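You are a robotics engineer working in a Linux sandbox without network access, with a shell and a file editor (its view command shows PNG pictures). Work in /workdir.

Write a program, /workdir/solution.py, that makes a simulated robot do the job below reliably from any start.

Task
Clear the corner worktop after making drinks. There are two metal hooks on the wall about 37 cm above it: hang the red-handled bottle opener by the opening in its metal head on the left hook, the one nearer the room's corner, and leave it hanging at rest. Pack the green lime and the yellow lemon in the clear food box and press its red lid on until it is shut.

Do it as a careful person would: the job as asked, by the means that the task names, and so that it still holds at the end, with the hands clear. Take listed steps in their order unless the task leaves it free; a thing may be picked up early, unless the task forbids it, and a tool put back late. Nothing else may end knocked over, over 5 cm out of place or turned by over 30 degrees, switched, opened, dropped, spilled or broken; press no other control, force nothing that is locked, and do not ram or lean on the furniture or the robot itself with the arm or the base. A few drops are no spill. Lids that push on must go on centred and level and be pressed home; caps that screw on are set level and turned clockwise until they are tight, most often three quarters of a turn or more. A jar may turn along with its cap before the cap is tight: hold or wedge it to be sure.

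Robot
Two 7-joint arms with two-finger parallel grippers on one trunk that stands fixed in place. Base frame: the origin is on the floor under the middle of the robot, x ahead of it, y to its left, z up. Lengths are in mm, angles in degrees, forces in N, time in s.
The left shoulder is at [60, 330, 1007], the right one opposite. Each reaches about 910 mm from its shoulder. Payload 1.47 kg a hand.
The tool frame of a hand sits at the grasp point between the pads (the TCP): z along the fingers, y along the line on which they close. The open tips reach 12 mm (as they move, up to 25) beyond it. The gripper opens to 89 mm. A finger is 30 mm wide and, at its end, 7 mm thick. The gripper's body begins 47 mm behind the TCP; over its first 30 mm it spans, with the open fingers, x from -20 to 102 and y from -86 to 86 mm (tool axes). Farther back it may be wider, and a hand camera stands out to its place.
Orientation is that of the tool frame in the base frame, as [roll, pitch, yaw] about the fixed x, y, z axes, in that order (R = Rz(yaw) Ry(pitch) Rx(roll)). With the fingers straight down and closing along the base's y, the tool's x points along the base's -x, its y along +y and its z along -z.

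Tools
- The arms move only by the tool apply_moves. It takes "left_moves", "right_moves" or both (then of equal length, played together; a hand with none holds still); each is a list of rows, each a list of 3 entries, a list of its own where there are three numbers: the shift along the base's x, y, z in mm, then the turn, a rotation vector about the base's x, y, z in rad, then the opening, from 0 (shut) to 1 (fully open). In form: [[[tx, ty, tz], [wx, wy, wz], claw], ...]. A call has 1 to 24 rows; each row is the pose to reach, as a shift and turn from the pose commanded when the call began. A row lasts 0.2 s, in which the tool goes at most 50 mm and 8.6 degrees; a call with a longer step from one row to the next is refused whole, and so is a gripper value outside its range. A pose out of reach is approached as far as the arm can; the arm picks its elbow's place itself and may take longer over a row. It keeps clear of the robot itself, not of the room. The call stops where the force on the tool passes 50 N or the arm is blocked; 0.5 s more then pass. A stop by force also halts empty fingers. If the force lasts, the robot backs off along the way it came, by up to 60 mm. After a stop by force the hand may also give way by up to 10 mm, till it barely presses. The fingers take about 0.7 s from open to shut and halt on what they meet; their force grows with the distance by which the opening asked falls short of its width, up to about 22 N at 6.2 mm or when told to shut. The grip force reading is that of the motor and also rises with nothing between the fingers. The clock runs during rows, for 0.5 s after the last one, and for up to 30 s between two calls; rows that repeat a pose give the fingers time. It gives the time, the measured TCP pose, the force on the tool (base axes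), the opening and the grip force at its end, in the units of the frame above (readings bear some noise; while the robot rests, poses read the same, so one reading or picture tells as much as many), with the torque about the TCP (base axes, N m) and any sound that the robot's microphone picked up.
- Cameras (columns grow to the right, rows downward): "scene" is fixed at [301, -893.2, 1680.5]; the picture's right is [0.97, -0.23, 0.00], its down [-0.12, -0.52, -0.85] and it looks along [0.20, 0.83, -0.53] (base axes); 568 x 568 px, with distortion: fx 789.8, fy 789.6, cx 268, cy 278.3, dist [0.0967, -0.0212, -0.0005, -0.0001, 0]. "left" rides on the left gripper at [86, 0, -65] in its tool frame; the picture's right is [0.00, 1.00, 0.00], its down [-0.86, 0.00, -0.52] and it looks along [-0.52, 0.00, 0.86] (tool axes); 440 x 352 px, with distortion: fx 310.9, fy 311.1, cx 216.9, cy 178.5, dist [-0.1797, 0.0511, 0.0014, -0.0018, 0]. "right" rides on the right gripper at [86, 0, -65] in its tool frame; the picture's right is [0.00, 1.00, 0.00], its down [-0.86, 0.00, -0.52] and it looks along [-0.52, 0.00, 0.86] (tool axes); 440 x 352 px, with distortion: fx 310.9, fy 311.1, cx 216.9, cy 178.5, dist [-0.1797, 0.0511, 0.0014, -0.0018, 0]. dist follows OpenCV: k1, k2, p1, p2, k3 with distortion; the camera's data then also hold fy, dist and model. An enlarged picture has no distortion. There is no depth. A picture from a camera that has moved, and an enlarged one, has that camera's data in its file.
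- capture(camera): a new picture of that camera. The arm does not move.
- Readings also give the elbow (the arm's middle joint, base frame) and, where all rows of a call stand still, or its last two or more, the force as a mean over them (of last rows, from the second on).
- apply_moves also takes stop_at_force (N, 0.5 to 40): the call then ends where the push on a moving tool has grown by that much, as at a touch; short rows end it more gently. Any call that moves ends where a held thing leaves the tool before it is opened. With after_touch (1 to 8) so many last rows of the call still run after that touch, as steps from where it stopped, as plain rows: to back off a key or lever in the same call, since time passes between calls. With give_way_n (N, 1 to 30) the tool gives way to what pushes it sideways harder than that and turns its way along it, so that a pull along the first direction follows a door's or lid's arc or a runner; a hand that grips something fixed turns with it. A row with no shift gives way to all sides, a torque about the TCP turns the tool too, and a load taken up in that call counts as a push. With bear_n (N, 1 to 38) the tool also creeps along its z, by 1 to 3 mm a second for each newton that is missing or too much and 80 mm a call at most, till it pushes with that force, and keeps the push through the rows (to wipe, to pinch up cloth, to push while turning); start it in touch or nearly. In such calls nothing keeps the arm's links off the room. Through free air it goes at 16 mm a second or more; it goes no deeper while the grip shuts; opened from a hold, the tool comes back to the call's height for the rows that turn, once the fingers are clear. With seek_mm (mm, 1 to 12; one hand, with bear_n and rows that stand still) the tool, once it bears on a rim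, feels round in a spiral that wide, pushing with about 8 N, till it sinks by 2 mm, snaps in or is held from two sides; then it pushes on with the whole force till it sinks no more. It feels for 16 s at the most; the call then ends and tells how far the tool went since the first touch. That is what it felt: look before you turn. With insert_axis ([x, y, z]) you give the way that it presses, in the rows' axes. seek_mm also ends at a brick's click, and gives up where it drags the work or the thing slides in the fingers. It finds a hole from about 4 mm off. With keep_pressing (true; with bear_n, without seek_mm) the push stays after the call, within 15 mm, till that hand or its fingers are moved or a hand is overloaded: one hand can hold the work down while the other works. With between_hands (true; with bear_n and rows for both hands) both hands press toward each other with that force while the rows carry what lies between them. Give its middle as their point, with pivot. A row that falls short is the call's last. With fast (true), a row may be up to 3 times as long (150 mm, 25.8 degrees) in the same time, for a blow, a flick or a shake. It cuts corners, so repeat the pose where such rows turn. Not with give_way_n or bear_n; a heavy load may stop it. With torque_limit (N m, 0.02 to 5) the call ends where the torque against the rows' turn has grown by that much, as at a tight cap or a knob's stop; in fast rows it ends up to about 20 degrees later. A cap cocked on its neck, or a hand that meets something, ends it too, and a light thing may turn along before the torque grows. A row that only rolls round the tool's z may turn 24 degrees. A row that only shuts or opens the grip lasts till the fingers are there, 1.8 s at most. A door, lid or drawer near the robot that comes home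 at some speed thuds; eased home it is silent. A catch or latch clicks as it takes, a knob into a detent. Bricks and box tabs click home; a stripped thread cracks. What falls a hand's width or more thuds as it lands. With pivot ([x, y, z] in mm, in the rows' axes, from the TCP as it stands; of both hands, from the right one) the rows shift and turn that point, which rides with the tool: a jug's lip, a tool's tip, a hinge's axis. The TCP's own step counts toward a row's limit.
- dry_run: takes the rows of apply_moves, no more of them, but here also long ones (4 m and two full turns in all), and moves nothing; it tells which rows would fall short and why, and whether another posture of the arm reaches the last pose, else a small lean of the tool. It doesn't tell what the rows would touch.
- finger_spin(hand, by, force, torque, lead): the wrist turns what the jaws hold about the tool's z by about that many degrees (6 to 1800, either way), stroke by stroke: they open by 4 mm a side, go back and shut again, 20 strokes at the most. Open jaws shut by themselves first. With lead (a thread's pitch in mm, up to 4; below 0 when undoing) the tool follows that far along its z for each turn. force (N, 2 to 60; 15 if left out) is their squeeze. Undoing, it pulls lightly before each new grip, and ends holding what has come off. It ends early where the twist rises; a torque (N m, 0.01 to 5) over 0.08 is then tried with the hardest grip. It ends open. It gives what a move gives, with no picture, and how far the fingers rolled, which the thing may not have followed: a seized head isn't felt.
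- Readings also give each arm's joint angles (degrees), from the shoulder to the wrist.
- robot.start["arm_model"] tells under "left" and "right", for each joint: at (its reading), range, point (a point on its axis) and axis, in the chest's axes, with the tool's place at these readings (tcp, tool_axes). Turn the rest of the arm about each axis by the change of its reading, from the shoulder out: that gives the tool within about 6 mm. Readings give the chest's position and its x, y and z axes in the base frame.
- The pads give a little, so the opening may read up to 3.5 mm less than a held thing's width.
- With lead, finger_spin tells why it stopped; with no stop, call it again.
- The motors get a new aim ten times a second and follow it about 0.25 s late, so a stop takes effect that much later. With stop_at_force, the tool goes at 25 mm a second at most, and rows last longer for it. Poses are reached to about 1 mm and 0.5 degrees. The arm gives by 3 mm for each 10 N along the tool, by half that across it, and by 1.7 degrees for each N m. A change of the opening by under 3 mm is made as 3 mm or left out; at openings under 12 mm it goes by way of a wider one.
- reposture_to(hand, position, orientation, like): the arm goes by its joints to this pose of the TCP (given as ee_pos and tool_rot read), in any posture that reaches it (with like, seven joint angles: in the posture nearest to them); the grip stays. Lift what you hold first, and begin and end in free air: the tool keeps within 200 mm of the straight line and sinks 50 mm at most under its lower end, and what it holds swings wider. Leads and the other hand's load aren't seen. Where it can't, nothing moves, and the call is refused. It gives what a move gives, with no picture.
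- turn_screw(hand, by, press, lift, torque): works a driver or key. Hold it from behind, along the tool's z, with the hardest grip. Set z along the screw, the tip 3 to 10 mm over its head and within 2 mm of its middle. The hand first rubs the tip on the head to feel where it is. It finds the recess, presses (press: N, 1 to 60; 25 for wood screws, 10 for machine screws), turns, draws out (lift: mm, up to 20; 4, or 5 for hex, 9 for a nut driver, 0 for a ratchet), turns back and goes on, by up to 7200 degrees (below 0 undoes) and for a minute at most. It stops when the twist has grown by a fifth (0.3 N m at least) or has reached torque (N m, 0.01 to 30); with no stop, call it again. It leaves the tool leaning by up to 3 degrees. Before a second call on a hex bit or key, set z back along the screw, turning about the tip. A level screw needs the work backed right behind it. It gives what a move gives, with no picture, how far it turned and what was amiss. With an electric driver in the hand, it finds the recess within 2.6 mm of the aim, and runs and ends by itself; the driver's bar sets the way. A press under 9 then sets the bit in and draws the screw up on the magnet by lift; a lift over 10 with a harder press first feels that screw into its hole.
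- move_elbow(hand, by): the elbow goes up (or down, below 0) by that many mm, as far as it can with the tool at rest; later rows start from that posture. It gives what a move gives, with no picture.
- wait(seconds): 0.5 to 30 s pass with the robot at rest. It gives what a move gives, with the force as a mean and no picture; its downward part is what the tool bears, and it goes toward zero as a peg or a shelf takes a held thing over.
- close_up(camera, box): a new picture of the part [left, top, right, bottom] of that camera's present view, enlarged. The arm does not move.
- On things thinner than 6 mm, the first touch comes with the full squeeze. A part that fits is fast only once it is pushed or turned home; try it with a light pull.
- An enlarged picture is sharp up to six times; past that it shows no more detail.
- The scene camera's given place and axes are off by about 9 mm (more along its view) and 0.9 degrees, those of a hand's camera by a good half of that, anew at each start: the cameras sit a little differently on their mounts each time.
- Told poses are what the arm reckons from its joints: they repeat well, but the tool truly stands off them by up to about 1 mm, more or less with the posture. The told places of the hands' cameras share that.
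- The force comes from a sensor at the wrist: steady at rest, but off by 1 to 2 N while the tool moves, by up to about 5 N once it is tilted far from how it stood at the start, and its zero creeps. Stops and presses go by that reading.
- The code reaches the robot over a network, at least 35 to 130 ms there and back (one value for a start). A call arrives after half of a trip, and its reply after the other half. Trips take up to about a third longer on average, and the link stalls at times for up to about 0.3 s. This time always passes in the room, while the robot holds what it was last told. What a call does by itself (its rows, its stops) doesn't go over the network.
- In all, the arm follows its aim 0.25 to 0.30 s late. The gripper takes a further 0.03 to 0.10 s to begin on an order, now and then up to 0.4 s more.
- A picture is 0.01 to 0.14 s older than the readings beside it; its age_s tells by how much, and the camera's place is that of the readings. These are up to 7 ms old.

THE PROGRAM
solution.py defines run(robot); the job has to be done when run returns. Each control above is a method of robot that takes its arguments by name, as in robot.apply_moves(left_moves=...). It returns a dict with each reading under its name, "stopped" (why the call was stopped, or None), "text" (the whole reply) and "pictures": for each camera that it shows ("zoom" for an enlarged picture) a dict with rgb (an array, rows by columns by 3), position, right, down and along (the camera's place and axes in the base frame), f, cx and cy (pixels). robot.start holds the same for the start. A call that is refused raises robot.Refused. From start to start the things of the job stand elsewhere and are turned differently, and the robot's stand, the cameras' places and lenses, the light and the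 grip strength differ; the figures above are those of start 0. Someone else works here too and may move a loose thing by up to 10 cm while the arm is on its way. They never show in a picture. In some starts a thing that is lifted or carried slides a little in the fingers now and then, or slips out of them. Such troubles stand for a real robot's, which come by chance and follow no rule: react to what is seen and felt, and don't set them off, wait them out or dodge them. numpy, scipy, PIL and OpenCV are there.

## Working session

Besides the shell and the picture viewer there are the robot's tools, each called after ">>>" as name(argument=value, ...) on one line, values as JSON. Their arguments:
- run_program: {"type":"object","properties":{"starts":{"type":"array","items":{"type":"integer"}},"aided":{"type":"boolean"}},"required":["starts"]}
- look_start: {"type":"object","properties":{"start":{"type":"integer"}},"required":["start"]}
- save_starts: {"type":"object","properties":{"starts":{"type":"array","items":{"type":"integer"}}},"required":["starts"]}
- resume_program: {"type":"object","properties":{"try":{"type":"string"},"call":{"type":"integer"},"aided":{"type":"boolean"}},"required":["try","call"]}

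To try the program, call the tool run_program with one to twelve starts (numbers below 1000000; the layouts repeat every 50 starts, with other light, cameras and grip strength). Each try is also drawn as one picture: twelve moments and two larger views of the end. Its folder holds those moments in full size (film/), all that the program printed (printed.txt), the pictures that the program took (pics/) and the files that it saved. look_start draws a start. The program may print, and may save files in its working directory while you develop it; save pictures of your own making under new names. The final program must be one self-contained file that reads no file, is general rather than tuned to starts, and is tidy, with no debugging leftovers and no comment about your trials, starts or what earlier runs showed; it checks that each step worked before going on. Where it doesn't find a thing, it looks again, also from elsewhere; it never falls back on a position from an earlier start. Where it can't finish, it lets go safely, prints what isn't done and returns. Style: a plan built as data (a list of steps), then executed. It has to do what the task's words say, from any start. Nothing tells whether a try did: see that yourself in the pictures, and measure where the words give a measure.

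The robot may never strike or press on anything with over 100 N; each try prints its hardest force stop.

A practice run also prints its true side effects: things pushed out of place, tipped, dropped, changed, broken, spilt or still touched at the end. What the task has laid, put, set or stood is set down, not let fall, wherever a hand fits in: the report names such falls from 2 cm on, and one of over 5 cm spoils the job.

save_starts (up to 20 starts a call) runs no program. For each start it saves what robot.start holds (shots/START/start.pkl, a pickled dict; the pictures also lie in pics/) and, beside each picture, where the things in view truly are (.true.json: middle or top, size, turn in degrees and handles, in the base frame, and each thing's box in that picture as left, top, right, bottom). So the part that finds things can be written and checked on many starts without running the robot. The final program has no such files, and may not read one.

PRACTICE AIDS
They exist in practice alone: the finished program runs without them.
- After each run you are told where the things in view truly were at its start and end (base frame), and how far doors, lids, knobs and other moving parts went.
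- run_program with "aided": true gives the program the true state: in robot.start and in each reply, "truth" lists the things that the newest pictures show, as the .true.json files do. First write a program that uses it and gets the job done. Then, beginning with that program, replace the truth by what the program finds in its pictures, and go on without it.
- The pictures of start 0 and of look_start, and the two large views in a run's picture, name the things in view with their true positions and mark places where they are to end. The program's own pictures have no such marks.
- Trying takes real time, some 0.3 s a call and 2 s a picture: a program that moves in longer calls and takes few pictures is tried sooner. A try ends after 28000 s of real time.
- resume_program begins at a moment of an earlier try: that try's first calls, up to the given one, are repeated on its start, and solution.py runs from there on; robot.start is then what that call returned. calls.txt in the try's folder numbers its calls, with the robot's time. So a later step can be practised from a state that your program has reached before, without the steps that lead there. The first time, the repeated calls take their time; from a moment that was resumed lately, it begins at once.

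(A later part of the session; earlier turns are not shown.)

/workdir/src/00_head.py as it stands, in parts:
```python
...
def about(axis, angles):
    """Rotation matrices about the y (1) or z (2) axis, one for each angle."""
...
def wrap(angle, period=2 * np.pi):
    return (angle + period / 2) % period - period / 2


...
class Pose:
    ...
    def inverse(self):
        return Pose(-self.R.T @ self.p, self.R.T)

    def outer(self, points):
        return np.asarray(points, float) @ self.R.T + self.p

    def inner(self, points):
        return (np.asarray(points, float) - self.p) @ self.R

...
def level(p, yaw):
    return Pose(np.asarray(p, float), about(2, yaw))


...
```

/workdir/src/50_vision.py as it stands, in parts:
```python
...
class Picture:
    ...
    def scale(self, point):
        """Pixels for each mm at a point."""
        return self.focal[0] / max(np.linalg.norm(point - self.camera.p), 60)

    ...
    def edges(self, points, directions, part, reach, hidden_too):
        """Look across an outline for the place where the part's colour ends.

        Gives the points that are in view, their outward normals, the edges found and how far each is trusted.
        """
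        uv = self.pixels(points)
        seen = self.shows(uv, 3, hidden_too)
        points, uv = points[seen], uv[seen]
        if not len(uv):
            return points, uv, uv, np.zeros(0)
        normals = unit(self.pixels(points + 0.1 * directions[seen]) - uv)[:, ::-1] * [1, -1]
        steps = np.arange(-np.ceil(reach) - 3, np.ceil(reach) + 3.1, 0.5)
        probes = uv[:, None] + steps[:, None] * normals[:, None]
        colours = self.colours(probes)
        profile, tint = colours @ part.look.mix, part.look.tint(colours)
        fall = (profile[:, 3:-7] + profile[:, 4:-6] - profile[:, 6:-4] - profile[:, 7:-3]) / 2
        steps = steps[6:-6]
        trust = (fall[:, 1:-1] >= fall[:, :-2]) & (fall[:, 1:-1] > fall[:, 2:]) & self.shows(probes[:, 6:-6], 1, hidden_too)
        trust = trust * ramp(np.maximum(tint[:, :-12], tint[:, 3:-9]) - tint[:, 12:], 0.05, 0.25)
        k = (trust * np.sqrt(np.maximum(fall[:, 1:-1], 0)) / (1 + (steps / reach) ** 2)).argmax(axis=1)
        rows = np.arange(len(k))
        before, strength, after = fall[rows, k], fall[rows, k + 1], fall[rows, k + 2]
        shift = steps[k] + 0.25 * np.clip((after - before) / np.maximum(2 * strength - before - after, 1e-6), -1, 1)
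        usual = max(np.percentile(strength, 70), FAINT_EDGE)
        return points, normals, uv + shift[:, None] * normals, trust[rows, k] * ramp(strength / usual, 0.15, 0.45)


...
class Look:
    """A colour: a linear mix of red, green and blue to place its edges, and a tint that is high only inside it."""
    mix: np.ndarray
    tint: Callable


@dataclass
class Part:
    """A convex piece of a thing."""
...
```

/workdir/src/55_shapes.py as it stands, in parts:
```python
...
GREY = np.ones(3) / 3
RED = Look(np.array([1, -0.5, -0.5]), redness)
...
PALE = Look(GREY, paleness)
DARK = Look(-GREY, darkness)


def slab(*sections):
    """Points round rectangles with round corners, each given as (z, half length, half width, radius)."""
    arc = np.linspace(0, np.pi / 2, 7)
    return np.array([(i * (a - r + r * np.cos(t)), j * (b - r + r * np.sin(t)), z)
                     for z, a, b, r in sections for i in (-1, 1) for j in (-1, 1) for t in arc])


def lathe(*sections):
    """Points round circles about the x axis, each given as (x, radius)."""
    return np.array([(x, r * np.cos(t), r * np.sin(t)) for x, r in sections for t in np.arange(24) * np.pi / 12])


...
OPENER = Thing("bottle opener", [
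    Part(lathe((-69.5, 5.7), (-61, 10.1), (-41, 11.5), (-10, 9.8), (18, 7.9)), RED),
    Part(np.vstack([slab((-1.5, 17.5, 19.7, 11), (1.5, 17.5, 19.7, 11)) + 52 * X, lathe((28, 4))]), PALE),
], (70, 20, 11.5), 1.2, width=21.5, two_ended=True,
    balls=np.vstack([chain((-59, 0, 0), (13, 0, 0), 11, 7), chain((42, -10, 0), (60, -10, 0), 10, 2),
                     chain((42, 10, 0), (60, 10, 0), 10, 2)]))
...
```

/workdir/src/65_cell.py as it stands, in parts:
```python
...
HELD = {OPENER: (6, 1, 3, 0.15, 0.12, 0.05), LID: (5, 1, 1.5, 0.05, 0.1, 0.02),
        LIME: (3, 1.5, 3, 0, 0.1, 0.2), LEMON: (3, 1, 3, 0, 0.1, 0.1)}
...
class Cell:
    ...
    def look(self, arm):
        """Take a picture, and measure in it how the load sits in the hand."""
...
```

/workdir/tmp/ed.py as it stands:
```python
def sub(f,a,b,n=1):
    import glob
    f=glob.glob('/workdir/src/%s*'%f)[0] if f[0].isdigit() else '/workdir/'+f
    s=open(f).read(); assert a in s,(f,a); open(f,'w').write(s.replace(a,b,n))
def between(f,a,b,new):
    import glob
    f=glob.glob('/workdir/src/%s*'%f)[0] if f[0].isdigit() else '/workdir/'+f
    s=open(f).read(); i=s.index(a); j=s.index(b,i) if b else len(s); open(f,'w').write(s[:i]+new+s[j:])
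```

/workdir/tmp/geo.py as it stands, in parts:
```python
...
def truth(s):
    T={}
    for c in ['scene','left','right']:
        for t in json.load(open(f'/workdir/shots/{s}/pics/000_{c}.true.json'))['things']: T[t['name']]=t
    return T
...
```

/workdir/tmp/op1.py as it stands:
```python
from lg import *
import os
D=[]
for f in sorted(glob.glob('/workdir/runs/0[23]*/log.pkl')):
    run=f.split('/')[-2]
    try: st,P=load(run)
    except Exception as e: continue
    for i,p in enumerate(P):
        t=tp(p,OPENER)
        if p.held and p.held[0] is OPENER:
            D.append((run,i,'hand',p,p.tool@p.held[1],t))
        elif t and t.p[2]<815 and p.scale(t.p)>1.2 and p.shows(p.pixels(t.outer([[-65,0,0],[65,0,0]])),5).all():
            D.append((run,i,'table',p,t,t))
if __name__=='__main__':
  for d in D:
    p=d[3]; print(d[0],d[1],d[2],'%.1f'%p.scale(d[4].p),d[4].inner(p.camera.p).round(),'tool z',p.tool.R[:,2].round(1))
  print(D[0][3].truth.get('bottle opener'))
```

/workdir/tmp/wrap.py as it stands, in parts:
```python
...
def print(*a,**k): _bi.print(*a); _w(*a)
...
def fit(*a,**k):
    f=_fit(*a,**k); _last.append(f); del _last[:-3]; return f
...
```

View /workdir/tmp/m1.png

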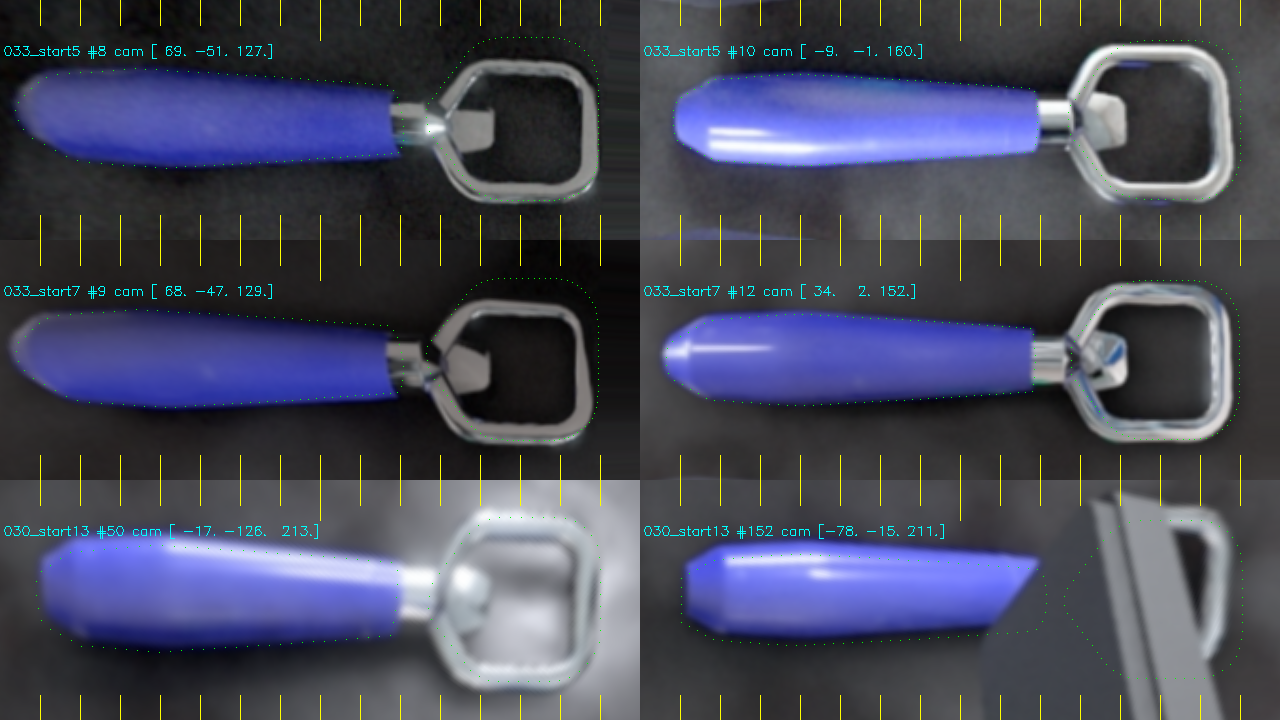

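```bash
cd /workdir && mkdir -p old/src_d && cp src/* old/src_d/ && cd tmp && cat > e7.py <<'EOF'
from ed import *
sub('50','profile, tint = colours @ part.look.mix, part.look.tint(colours)\n','''profile, tint = colours @ part.look.mix, part.look.tint(colours)
        if part.look.mirrors:
            profile, tint = np.abs(profile - profile[:, -1:]), np.abs(tint - tint[:, -1:])
''')
sub('50','    tint: Callable\n','    tint: Callable\n    mirrors: bool = False   # whether it may as well look darker as lighter than its background\n')
sub('55','DARK = Look(-GREY, darkness)\n','DARK = Look(-GREY, darkness)\nSTEEL = Look(GREY, paleness, mirrors=True)\n')
EOF
python e7.py; cat > op3.py <<'EOF'
from op1 import *
def head(top,hw,r,look,th=1.5,x0=34.5):
    hl=(top-x0)/2
    return Part(np.vstack([slab((-th,hl,hw,r),(th,hl,hw,r))+(x0+hl)*X,lathe((28,4))]),look)
V={'old':[OPENER.parts[0],head(69.5,19.7,11,PALE)],'steel':[OPENER.parts[0],head(69.5,19.7,11,STEEL)],'steel2':[OPENER.parts[0],head(68.8,19.7,11,STEEL,0.5,35)]}
pitch=lambda h: np.degrees(np.arcsin(h.R[2,0]))
prev=None
for run,i,kind,p,pose,t in D:
    if kind!='hand': continue
    # nominal: the hold as it was taken (level on the table)
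    if prev is None or prev[0]!=run or i!=prev[1]+1 or p.tool.p[2]<1000:
        nom=p.tool.inverse()@level(pose.p,pose.yaw)
    prev=(run,i)
    out='%s %2d z%4.0f nom %3.0f '%(run,i,p.tool.p[2],pitch(nom))
    for k,parts in V.items():
        f=max((fit([p],parts,p.tool@nom,HELD[OPENER],reach,OPENER.roughness) for reach in (4,9,16)),key=lambda f:f.support)
        h=p.tool.inverse()@f.pose
        out+='| %.2f dp%3.0f bar %s e%4.1f'%(f.support,pitch(h)-pitch(nom),nom.inner(h.outer(67*X))-67*X,np.linalg.norm(f.pose.p-t.p) if t else -1)
    print(out)
EOF
python op3.py
```

```text
025_start0  9 z 916 nom  -1 | 0.82 dp  4 bar [ 0.  -0.3 -2.8] e 1.1| 0.81 dp  4 bar [ 0.1 -0.8 -2. ] e 1.6| 0.79 dp  3 bar [ 0.9 -1.3  0.4] e 3.2
025_start0 10 z1202 nom  -1 | 0.59 dp  9 bar [ -6.2  -1.9 -10.7] e 5.6| 0.71 dp  4 bar [ 0.6 -0.4 -1.3] e 2.3| 0.65 dp -0 bar [1.4 0.7 2.6] e 2.0
026_start0  9 z 915 nom  15 | 0.83 dp  0 bar [-0.3 -0.5  1.1] e 2.0| 0.84 dp  0 bar [-0.2 -0.5  0.8] e 2.0| 0.81 dp -1 bar [ 0.  -0.5  3.8] e 2.1
026_start0 10 z1239 nom  15 | 0.65 dp -1 bar [-0.9 -1.2  0.8] e 3.1| 0.70 dp -2 bar [-0.4 -0.7  3.8] e 2.6| 0.71 dp -0 bar [-3.6  0.5 -3. ] e 7.0
026_start1  9 z 915 nom  15 | 0.84 dp -1 bar [ 0.5 -0.1 -0.2] e 3.9| 0.85 dp -1 bar [ 0.4 -0.1 -0.1] e 4.0| 0.84 dp -2 bar [0.3 0.1 1.2] e 3.8
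026_start1 14 z 914 nom  15 | 0.87 dp  2 bar [-1.6  0.3 -4.3] e 4.5| 0.85 dp  2 bar [-1.7  0.4 -4. ] e 4.7| 0.84 dp  4 bar [ 0.7 -0.4 -8.2] e 2.6
026_start1 15 z1242 nom  15 | 0.60 dp  8 bar [ -4.4  -0.5 -12.1] e 5.4| 0.74 dp  1 bar [-1.5  0.7 -3.1] e 4.7| 0.72 dp  0 bar [-1.2  0.8 -1.3] e 5.4
026_start1 16 z1249 nom  15 | 0.62 dp 10 bar [ -4.8  -1.1 -14. ] e 6.1| 0.72 dp  1 bar [-1.6  0.9 -3. ] e 5.1| 0.69 dp -1 bar [-1.6  0.8  0.1] e 6.2
026_start13 12 z 915 nom  15 | 0.83 dp  2 bar [-0.3 -0.  -2.1] e 5.1| 0.83 dp  2 bar [-0.2 -0.  -2. ] e 5.1| 0.82 dp  1 bar [-0.5  0.1 -0.6] e 5.4
026_start13 13 z1239 nom  15 | 0.63 dp  2 bar [-0.8  0.6 -3.6] e 5.6| 0.69 dp  1 bar [-0.6  0.4 -1.9] e 5.3| 0.69 dp -0 bar [-0.8  0.4 -0.2] e 5.5
030_start1 11 z 916 nom  15 | 0.86 dp -2 bar [-0.5 -0.   0.7] e 3.5| 0.86 dp -2 bar [-0.5 -0.   0.7] e 3.5| 0.83 dp -2 bar [-0.3  0.2  2.6] e 3.0
030_start1 12 z1244 nom  15 | 0.66 dp -2 bar [-1.2  0.6  2.1] e 3.8| 0.72 dp -3 bar [-1.   0.8  3.6] e 3.5| 0.71 dp -4 bar [-1.1  0.9  4.8] e 3.6
030_start13  9 z 916 nom  15 | 0.84 dp  0 bar [-0.2 -0.2 -0.9] e 6.2| 0.83 dp  0 bar [-0.2 -0.2 -0.8] e 6.3| 0.82 dp -0 bar [-0.5  0.   0. ] e 6.6
030_start13 16 z 916 nom  15 | 0.81 dp  2 bar [-0.9 -1.  -4.7] e 6.5| 0.81 dp  2 bar [-1.2 -1.1 -4.6] e 6.6| 0.82 dp  2 bar [-1.5 -0.8 -3.3] e 6.9
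030_start13 17 z1243 nom  15 | 0.71 dp  1 bar [-0.2 -0.2 -3.3] e 3.6| 0.77 dp  1 bar [ 0.9 -0.3 -3.1] e 2.9| 0.72 dp -0 bar [-0.4  0.1 -1.5] e 3.6
030_start5 11 z 916 nom  15 | 0.78 dp -3 bar [-1.4  0.1  3.7] e 2.9| 0.78 dp -3 bar [-1.4  0.1  3.5] e 3.0| 0.76 dp -7 bar [-1.8  0.   9.1] e 2.9
030_start5 14 z 916 nom  15 | 0.78 dp -1 bar [-1.   0.6  1.2] e 2.5| 0.78 dp -3 bar [-1.1 -0.3  3.8] e 2.4| 0.77 dp -7 bar [-1.4 -0.5  9. ] e 2.4
030_start5 15 z1238 nom  15 | 0.63 dp -2 bar [-1.5 -0.   2.2] e 2.8| 0.77 dp -2 bar [-0.4 -0.1  3.3] e 2.1| 0.73 dp -2 bar [ 0.2 -0.1  5. ] e 2.5
030_start7 10 z 916 nom  -0 | 0.84 dp -1 bar [ 1.3 -1.   3. ] e 2.2| 0.83 dp -1 bar [ 1.3 -1.   3. ] e 2.2| 0.79 dp -2 bar [ 2.1 -1.5  4.8] e 3.5
030_start7 13 z 917 nom  15 | 0.89 dp -0 bar [ 0.   0.2 -0.4] e 2.8| 0.89 dp -0 bar [ 0.   0.3 -0.3] e 2.8| 0.88 dp -1 bar [0.6 0.3 0.9] e 2.1
030_start7 14 z1243 nom  15 | 0.63 dp -3 bar [-1.2  1.   3.2] e 4.0| 0.79 dp -3 bar [-0.6  1.1  4.3] e 3.4| 0.76 dp -4 bar [-0.3  1.   6.7] e 3.4
033_start13  9 z 916 nom   0 | 0.85 dp  1 bar [-0.7 -1.2 -2.3] e 5.5| 0.83 dp  1 bar [-0.7 -1.3 -2.3] e 5.5| 0.82 dp  0 bar [-1.2 -0.9 -1. ] e 5.9
033_start13 10 z1246 nom   0 | 0.76 dp -0 bar [-0.1  0.1  0.4] e 3.3| 0.79 dp -0 bar [0.3 0.1 0.1] e 3.0| 0.80 dp -1 bar [-0.2  0.3  0.8] e 3.4
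033_start5 11 z 914 nom  30 | 0.79 dp -1 bar [-0.7  0.   1.5] e 4.3| 0.80 dp  5 bar [ 3.1  0.1 -6. ] e 0.4| 0.78 dp  3 bar [ 3.5  0.3 -4.3] e 0.4
033_start5 12 z1238 nom  30 | 0.64 dp  8 bar [ -1.8   1.3 -10.3] e 4.3| 0.82 dp -3 bar [-1.3  0.6  3.3] e 4.5| 0.81 dp -5 bar [-2.   0.9  6.9] e 5.2
033_start5 13 z1235 nom  30 | 0.59 dp  9 bar [ -1.5   1.7 -11.7] e 4.3| 0.83 dp -3 bar [-1.5  0.5  3.2] e 4.9| 0.83 dp -6 bar [-2.   0.8  6.5] e 5.2
033_start5 16 z 914 nom  30 | 0.86 dp  5 bar [ 2.6  0.2 -5.6] e 0.6| 0.88 dp  5 bar [ 2.8  0.3 -5.9] e 0.6| 0.88 dp  3 bar [ 2.9  0.  -3.7] e 0.6
033_start5 17 z1235 nom  30 | 0.68 dp 13 bar [  0.7   3.4 -17. ] e 1.3| 0.81 dp -3 bar [-1.4 -0.6  2.9] e 4.2| 0.78 dp -5 bar [-1.8 -1.   6.1] e 4.4
033_start5 20 z 914 nom  30 | 0.91 dp  4 bar [ 2.  -0.2 -4.9] e 1.6| 0.91 dp  4 bar [ 2.1 -0.1 -4.9] e 1.5| 0.92 dp  3 bar [ 2.3 -0.4 -3.1] e 1.6
033_start5 21 z1235 nom  30 | 0.66 dp 13 bar [  0.1   3.2 -16.3] e 1.8| 0.81 dp -3 bar [-1.6 -0.9  2.7] e 3.9| 0.78 dp -5 bar [-2.2 -1.3  6.1] e 4.2
033_start5 24 z 914 nom  30 | 0.86 dp  5 bar [ 2.4  0.5 -5.4] e 0.8| 0.87 dp  5 bar [ 2.6  0.6 -5.7] e 0.8| 0.88 dp  3 bar [ 2.7  0.3 -3.6] e 0.8
033_start5 25 z1235 nom  30 | 0.66 dp 13 bar [  0.6   3.8 -16.9] e 1.9| 0.81 dp -3 bar [-1.4 -0.4  2.7] e 3.9| 0.77 dp -5 bar [-1.7 -0.8  5.8] e 4.1
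033_start5 28 z 915 nom  30 | 0.86 dp  4 bar [ 2.  -0.1 -4.7] e 0.6| 0.87 dp  4 bar [ 2.1 -0.1 -5. ] e 0.4| 0.86 dp  3 bar [ 2.3  0.2 -2.8] e 0.5
033_start5 29 z1235 nom  30 | 0.63 dp 13 bar [  0.    3.9 -17.5] e 2.9| 0.79 dp -3 bar [-2.3  0.4  4.1] e 4.3| 0.80 dp -6 bar [-3.2  0.8  8.2] e 5.0
033_start7 10 z 916 nom   0 | 0.83 dp -1 bar [2.4 0.3 1.5] e 1.8| 0.77 dp  2 bar [-1.9  2.2 -6.9] e 7.3| 0.76 dp  1 bar [-1.1  1.6 -4. ] e 5.9
033_start7 13 z 912 nom  15 | 0.89 dp  0 bar [-0.1 -0.1 -0.2] e 1.7| 0.89 dp  0 bar [-0.1 -0.1 -0.3] e 1.7| 0.86 dp -1 bar [0.3 0.2 1.9] e 1.3
033_start7 14 z1238 nom  15 | 0.56 dp -1 bar [-2.1 -0.3 -0.4] e 4.4| 0.76 dp -1 bar [-0.5  0.   2.6] e 2.4| 0.72 dp -3 bar [-0.2  0.7  5.2] e 2.7
```

```bash
cd /workdir/tmp && cat > e8.py <<'EOF'
from ed import *
sub('50','''        if part.look.mirrors:
            profile, tint =''','''        lighter = profile[:, len(steps) // 2 - 6:][:, :8].max(axis=1) > 1.3 * profile[:, -1]
        if part.look.mirrors:
            profile, tint =''')
sub('50','''        usual = max(''','''        shift += part.look.mirrors * lighter * self.scale(points[0])
        usual = max(''')
EOF
python e8.py; cat > op4.py <<'EOF'
from op1 import *
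def head(top,hw,r,look,th=1.0,x0=35):
    hl=(top-x0)/2
    return Part(np.vstack([slab((-th,hl,hw,r),(th,hl,hw,r))+(x0+hl)*X,lathe((28,4))]),look)
pitch=lambda h: np.degrees(np.arcsin(h.R[2,0]))
H=[]; prev=None
for run,i,kind,p,pose,t in D:
    if kind!='hand' or not t: continue
    if prev is None or prev[0]!=run or i!=prev[1]+1 or p.tool.p[2]<1000:
        nom=p.tool.inverse()@level(t.p-2.2*Z,pose.yaw)@Pose(np.zeros(3),about(1,0.052))
    prev=(run,i); H.append((run,i,p,nom))
def ev(parts,verbose=False,spread=HELD[OPENER]):
    E=[]
    for run,i,p,nom in H:
        f=max((fit([p],parts,p.tool@nom,spread,reach,OPENER.roughness) for reach in (4,9,16)),key=lambda f:f.support)
        h=p.tool.inverse()@f.pose; E.append([p.tool.p[2]>1000,f.support,pitch(h)-pitch(nom),*(nom.inner(h.outer(67*X))-67*X)])
        if verbose: print(run,i,np.array(E[-1]))
    E=np.array(E); return ' | '.join('sup %.2f mean %s sd %s'%(e[:,1].mean(),e[:,2:].mean(0),e[:,2:].std(0)) for e in (E[E[:,0]==0],E[E[:,0]==1]))
if __name__=='__main__':
  for top,hw,r,ins in [(69.5,19.7,11,1e-3),(70,20.5,11,1e-3),(70,20.5,11,.5),(70,20.5,11,1),(70,20.5,12,.7),(69.5,20.3,11,.7),(69.5,20.8,12,.7),(70,21,12,1)]:
    print(top,hw,r,ins,ev([OPENER.parts[0],head(top,hw,r,Look(GREY,paleness,ins))]))
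EOF
python op4.py
```

```text
69.5 19.7 11 0.001 sup 0.83 mean [-1.8 -2.3  0.1  3.5] sd [2.2 2.2 1.  2.7] | sup 0.73 mean [-4.1 -3.3  0.4  6.5] sd [2.4 1.9 0.8 3.1]
70 20.5 11 0.001 sup 0.83 mean [-0.4 -2.3 -0.2  0.6] sd [1.9 2.3 1.  2.8] | sup 0.73 mean [-0.9 -2.5  0.1  1.3] sd [2.2 2.2 0.6 3.3]
70 20.5 11 0.5 sup 0.83 mean [-2.2 -2.7 -0.2  3.8] sd [3.1 2.4 0.9 3.8] | sup 0.72 mean [-2.7 -3.5  0.3  4.1] sd [2.7 2.3 0.7 3.9]
70 20.5 11 1 sup 0.78 mean [-3.6 -3.2  0.1  5.9] sd [3.7 2.5 1.  4.4] | sup 0.70 mean [-4.2 -4.6  0.6  6.6] sd [3.1 2.5 0.9 4.4]
70 20.5 12 0.7 sup 0.80 mean [-2.9 -3.   0.2  5. ] sd [3.6 2.7 1.1 4.3] | sup 0.70 mean [-2.8 -3.2  0.5  4.3] sd [2.5 2.8 0.8 4.5]
69.5 20.3 11 0.7 sup 0.81 mean [-3.2 -2.8  0.1  5.5] sd [3.3 2.6 1.1 4.2] | sup 0.70 mean [-4.  -3.7  0.7  6.1] sd [2.7 2.5 0.8 4.4]
69.5 20.8 12 0.7 sup 0.80 mean [-2.8 -2.6  0.1  4.1] sd [3.2 2.7 0.9 4.2] | sup 0.70 mean [-2.6 -3.4  0.3  3.6] sd [2.7 2.8 0.7 4.3]
70 21 12 1 sup 0.76 mean [-3.3 -3.3  0.2  4.8] sd [3.7 2.7 1.  4.5] | sup 0.68 mean [-2.8 -3.6  0.4  3.9] sd [3.  3.1 0.8 4.9]
```

```bash
cd /workdir/tmp && cat > e9.py <<'EOF'
from ed import *
sub('50','''        lighter = profile[:, len(steps) // 2 - 6:][:, :8].max(axis=1) > 1.3 * profile[:, -1]
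''','')
sub('50','''        shift += part.look.mirrors * lighter * self.scale(points[0])
''','')
EOF
python e9.py; cat > op5.py <<'EOF'
from op4 import *
TB=[d for d in D if d[2]=='table' and d[3].scale(d[4].p)>1.35 and d[3].truth['bottle opener']['tilt']==0]
def evt(parts):
    E=[]
    for run,i,kind,p,pose,t in TB:
        g=Pose(t.p*[1,1,0]+809.3*Z,t.R@about(1,.052))
        f=fit([p],parts,g,(20,20,0.7,0.3,0,0.4),8,1.2); f2=fit([p],parts,g@level([-51,0,0],np.pi)@Pose(np.zeros(3),about(1,.104)),(20,20,0.7,0.3,0,0.4),8,1.2)
        E.append([f.support*10,f2.support*10,*g.inner(f.pose.p),np.degrees(wrap(f.pose.yaw-t.yaw))])
    E=np.array(E); return 'table %s sd %s worst gap %.1f'%(E.mean(0),E.std(0),(E[:,0]-E[:,1]).min())
def handle(end): return Part(lathe((-69.5, 5.7), (-61, 10.1), (-41, 11.5), (-10, 9.8), (end, 7.9)), RED)
print(len(TB),evt([handle(18),head(70,20.5,11,PALE)]))
for end,top,hw,r in [(18,70,20.5,11),(18,69,20.5,11),(18,68,20.5,11),(19,69,20.5,11),(18,69,20.2,10),(17,69,20.5,11),(18,69,20.5,12)]:
    parts=[handle(end),head(top,hw,r,STEEL)]
    print(end,top,hw,r,ev(parts),'\n    ',evt(parts))
EOF
python op5.py
```

```text
33 table [ 8.5  4.1 -1.1  0.2 -0.2 -0.5] sd [0.5 0.4 1.2 0.4 0.1 0.4] worst gap 2.8
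18 70 20.5 11 sup 0.83 mean [-0.5 -2.3 -0.1  0.6] sd [2.  2.3 1.  2.8] | sup 0.73 mean [-1.4 -2.7  0.1  1.8] sd [2.2 2.1 0.6 3.3] 
     table [ 8.6  4.3 -1.1  0.1 -0.2 -0.5] sd [0.5 0.4 1.1 0.4 0.1 0.3] worst gap 2.3
18 69 20.5 11 sup 0.83 mean [-1.2 -1.9 -0.1  1.9] sd [2.1 2.4 1.1 3.3] | sup 0.72 mean [-1.7 -2.3  0.1  2.1] sd [2.4 2.2 0.6 3.8] 
     table [ 8.5  4.3 -0.5  0.1  0.  -0.5] sd [0.5 0.4 1.1 0.4 0.1 0.3] worst gap 2.8
18 68 20.5 11 sup 0.81 mean [-2.3 -1.7 -0.   3.3] sd [2.9 2.5 1.1 4.8] | sup 0.72 mean [-1.  -2.3  0.   1.4] sd [6.4 2.6 0.8 7.7] 
     table [ 8.4  4.3  0.2  0.1  0.2 -0.5] sd [0.6 0.4 1.1 0.4 0.1 0.3] worst gap 2.7
19 69 20.5 11 sup 0.83 mean [-2.2 -2.4  0.1  3.2] sd [2.2 2.2 1.1 3.7] | sup 0.74 mean [-2.5 -2.8  0.2  3.2] sd [2.4 1.9 0.7 4.1] 
     table [ 8.4  4.2 -0.6  0.1  0.  -0.5] sd [0.6 0.4 1.1 0.4 0.1 0.3] worst gap 2.2
18 69 20.2 10 sup 0.83 mean [-1.6 -2.2 -0.1  2.5] sd [2.4 2.2 1.  3.4] | sup 0.73 mean [-2.5 -2.4  0.2  3.6] sd [2.5 2.  0.7 3.6] 
     table [ 8.6  4.3 -0.7  0.1 -0.  -0.5] sd [0.5 0.4 1.1 0.4 0.1 0.4] worst gap 2.5
17 69 20.5 11 sup 0.82 mean [-0.8 -1.6 -0.3  1.3] sd [2.8 2.7 1.1 3.8] | sup 0.72 mean [-1.2 -2.  -0.1  1.4] sd [3.4 2.7 0.7 4.3] 
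     table [ 8.5  4.3 -0.4  0.1  0.  -0.5] sd [0.5 0.4 1.1 0.4 0.1 0.3] worst gap 2.6
18 69 20.5 12 sup 0.81 mean [-1.2 -1.9  0.1  1.8] sd [1.8 2.6 1.  2.8] | sup 0.72 mean [-2.  -2.4  0.1  2.5] sd [2.5 2.4 0.6 3.8] 
     table [ 8.5  4.3 -0.3  0.1  0.  -0.5] sd [0.5 0.4 1.1 0.4 0.1 0.3] worst gap 2.3
```

```bash
cd /workdir && W=170 tmp/d 033_start5 "STEP press" | head -60; W=170 tmp/d 033_start39 "STEP" | head -40;  W=170 tmp/d 033_start13 "STEP put the lid" | head -40
```

```text
 786.6 STEP press the lid shut (real 842s, call 458)
 791.5 #53 lid seen 0.90/0.88 [564.1 -23.7 860.7] moved 1 err [0.1 -0.7 -0.3] 0°
 800.2 feel left 6.5 [0. -0.4 6.5] [563.9 -23.7 889.7] [-0.5 -0.5 1.3]
 806.2 ! apply_moves None snap
 815.0 STEP put the food box back (real 877s, call 471)
 815.0 DRAG lid [88.6 15.7 -0. ]
 824.3 #54 lid seen 0.91/1.00 [562.1 -23.6 861. ] moved 2 err [0.1 0.4 2. ] -0°
 833.6 feel left 6.3 [0.7 -0.4 6.2] [554.2 -24.1 890.5] [-0.1 -0.5 1.2]
 838.3 bear 5 [641.7 -8. 890.1] [-3.4 -1.3 6.4]
Setback: the right hand does not reach that far.
 844.2 DRAG lid [88.6 15.7 -0. ]
Traceback (most recent call last):
  File "solution.py", line 2055, in run
    try: _run(robot)
         ~~~~^^^^^^^
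  File "solution.py", line 1950, in run
    if step.needs in done and carry_out(cell, step):
                              ~~~~~~~~~^^^^^^^^^^^^
  File "solution.py", line 2049, in carry_out
    _p(c,'STEP',step.name,'(real %.0fs, call %d)'%(_tm.time()-_T0,_N[0])); r=_co(c,step)
                                                                             ~~~^^^^^^^^
  File "solution.py", line 1939, in carry_out
    worked = attempt(cell, step.act)
  File "solution.py", line 1924, in attempt
    return action(cell) is not False
           ~~~~~~^^^^^^
  File "solution.py", line 1882, in put_box_back
    if drag(cell, LID, pull):
       ~~~~^^^^^^^^^^^^^^^^^
  File "solution.py", line 2035, in drag
    _p(c,' DRAG',th.name,pull); return _dr(c,th,pull)
                                        ~~~^^^^^^^^^^^
  File "solution.py", line 1503, in drag
    ways = dragging_ways(cell, thing, pull)
  File "solution.py", line 1495, in dragging_ways
    tool = Pose(cell.poses[thing].outer(DRAG_POINT[thing]) - lowest[:3] + lowest[3] * Z, R)
                ~~~~~~~~~~^^^^^^^
KeyError: Thing(name='lid', parts=[Part(cloud=array([[-83.9, -19.1, -8.9],

END real 909s
   0.0 STEP find the corner (real 0s, call 0)
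   0.0 room [1083.7 -296.3 800. ] -44.84
   0.0 STEP ready the right arm (real 1s, call 0)
   mount 0.99 [-1.6 6.1 0.2]
  24.6 room [1079.7 -298.4 800. ] -45.10
  24.6 STEP ready the left arm (real 23s, call 14)
Setback: the left arm finds no free way.
Setback: the left arm finds no free way.
Setback: the left arm finds no free way.
Setback: the left arm finds no free way.
Setback: the left arm finds no free way.
Setback: the left arm finds no free way.
  35.8 room [1079.7 -298.4 800. ] -45.10
Not done: ready the left arm.
Not done: look the worktop over.
Not done: find the left hook.
Not done: hang the bottle opener.
Not done: pack the lime.
Not done: pack the lemon.
Not done: put the lid on.
Not done: press the lid shut.
Not done: put the food box back.
  35.8 STEP withdraw the hands (real 36s, call 20)
END real 36s
 284.6 STEP put the lid on (real 290s, call 186)
 284.6 grasp lid ('left', [0.06, -0.0, -1.0], 'k0', 'o34') 0.2s
 294.7 #26 lid seen 0.97/0.81 [407.5 -31.7 815. ] moved 4 err [-1.5 -1.7 2. ] -0°
 299.6 #27 lid seen 0.94/0.90 [407.5 -31.7 814.1] moved 1 err [-1.5 -1.7 1.1] -0°
 306.5 feel left 5.6 [-0.2 -0.1 5.6] [393.9 -74.3 842.5] [-0.4 0. -0.2]
Setback: the fingers did not catch the lid.
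 338.1 #31 inspect lid 0.58 (array([405.7, -14.4, 814.9]), 'tilt 3', 'err [-2.3 -1.4 1.9] 0°')
 338.1 grasp lid ('left', [0.06, 0.0, -1.0], 'k0', 'o34') 0.2s
 348.4 #32 lid seen 0.98/0.82 [405.7 -14.9 814.8] moved 0 err [-2.3 -1.9 1.8] -0°
 353.2 #33 lid seen 0.95/0.91 [406.1 -14.8 813.9] moved 1 err [-1.9 -1.8 0.9] -0°
 360.1 feel left 6.0 [-0.4 0.3 6. ] [393.8 -57.4 842.7] [-0.1 -0.5 -0.4]
Setback: the fingers did not catch the lid.
 391.2 #37 inspect lid 0.56 (array([401.1, 4.3, 814.6]), 'tilt 3', 'err [-1.9 -1.7 1.6] -0°')
 391.2 grasp lid ('left', [0.06, 0.01, -1.0], 'k0', 'o34') 0.2s
 401.5 #38 lid seen 0.99/0.86 [401.4 4.3 814.6] moved 0 err [-1.6 -1.7 1.6] -0°
 406.6 #39 lid seen 0.95/0.90 [401.7 4.3 814.1] moved 1 err [-1.3 -1.7 1.1] -0°
 413.4 feel left 5.6 [0.1 0.3 5.6] [394.3 -39.3 842.4] [-0.2 -0.5 -0.3]
 418.6 #40 in hand 0.97 [-11. 42.4 28.8] [0. -179.4 -1.4] w 12.0 err [-1.4 -1.8 1.4] -0°
 425.8 #41 in hand 0.96 [-11. 42.5 28.8] [0. -179.4 -2.5] w 12.0 err [-0.7 -1.8 1. ] -0°
 425.8 #41 food box seen 1.00/0.72 [524.6 237.7 830. ] moved 1 err [-1.4 -1.3 -0. ] 0°
 425.8 #41 lime seen 0.78/1.00 [496.7 214. 826.9] moved 0 err [-0.3 -2. -0.1] 1°
 425.8 #41 lemon seen 0.76/1.00 [542.5 247.1 831.8] moved 0 err [-0.5 0.1 -2.2] -2°
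 437.3 feel left 8.8 [0. 0.1 8.8] [534.7 196.5 891.3] [-0.6 -1.4 0.5]
 438.4 #42 in hand 0.97 [-11.2 42.8 26.4] [0. 179.2 0.1] w 12.0 err [-1.4 -1.9 2. ] 0°
 440.0 let go lid True w 12.0->23.9 [523.6 240.1 867. ] in box [0.3 2.6 37. ] [-0.4 -0.9 -0.9]
 447.4 STEP press the lid shut (real 444s, call 286)
 452.1 #44 lid seen 1.00/0.67 [523.7 241.5 861.1] moved 1 err [-0.3 -1.5 0.1] 0°
 460.5 feel left 6.9 [0.3 -0.5 6.9] [523.8 241. 890.1] [-0.3 -0.8 -0.1]
 463.5 ! apply_moves None snap
 471.6 STEP put the food box back (real 472s, call 298)
 471.6 STEP withdraw the hands (real 472s, call 298)
END real 478s
```

```bash
cd /workdir/tmp && python lg.py 033_start13 28,29,30,31 2 1.3 0.7 True
```

```text
(no output)
```

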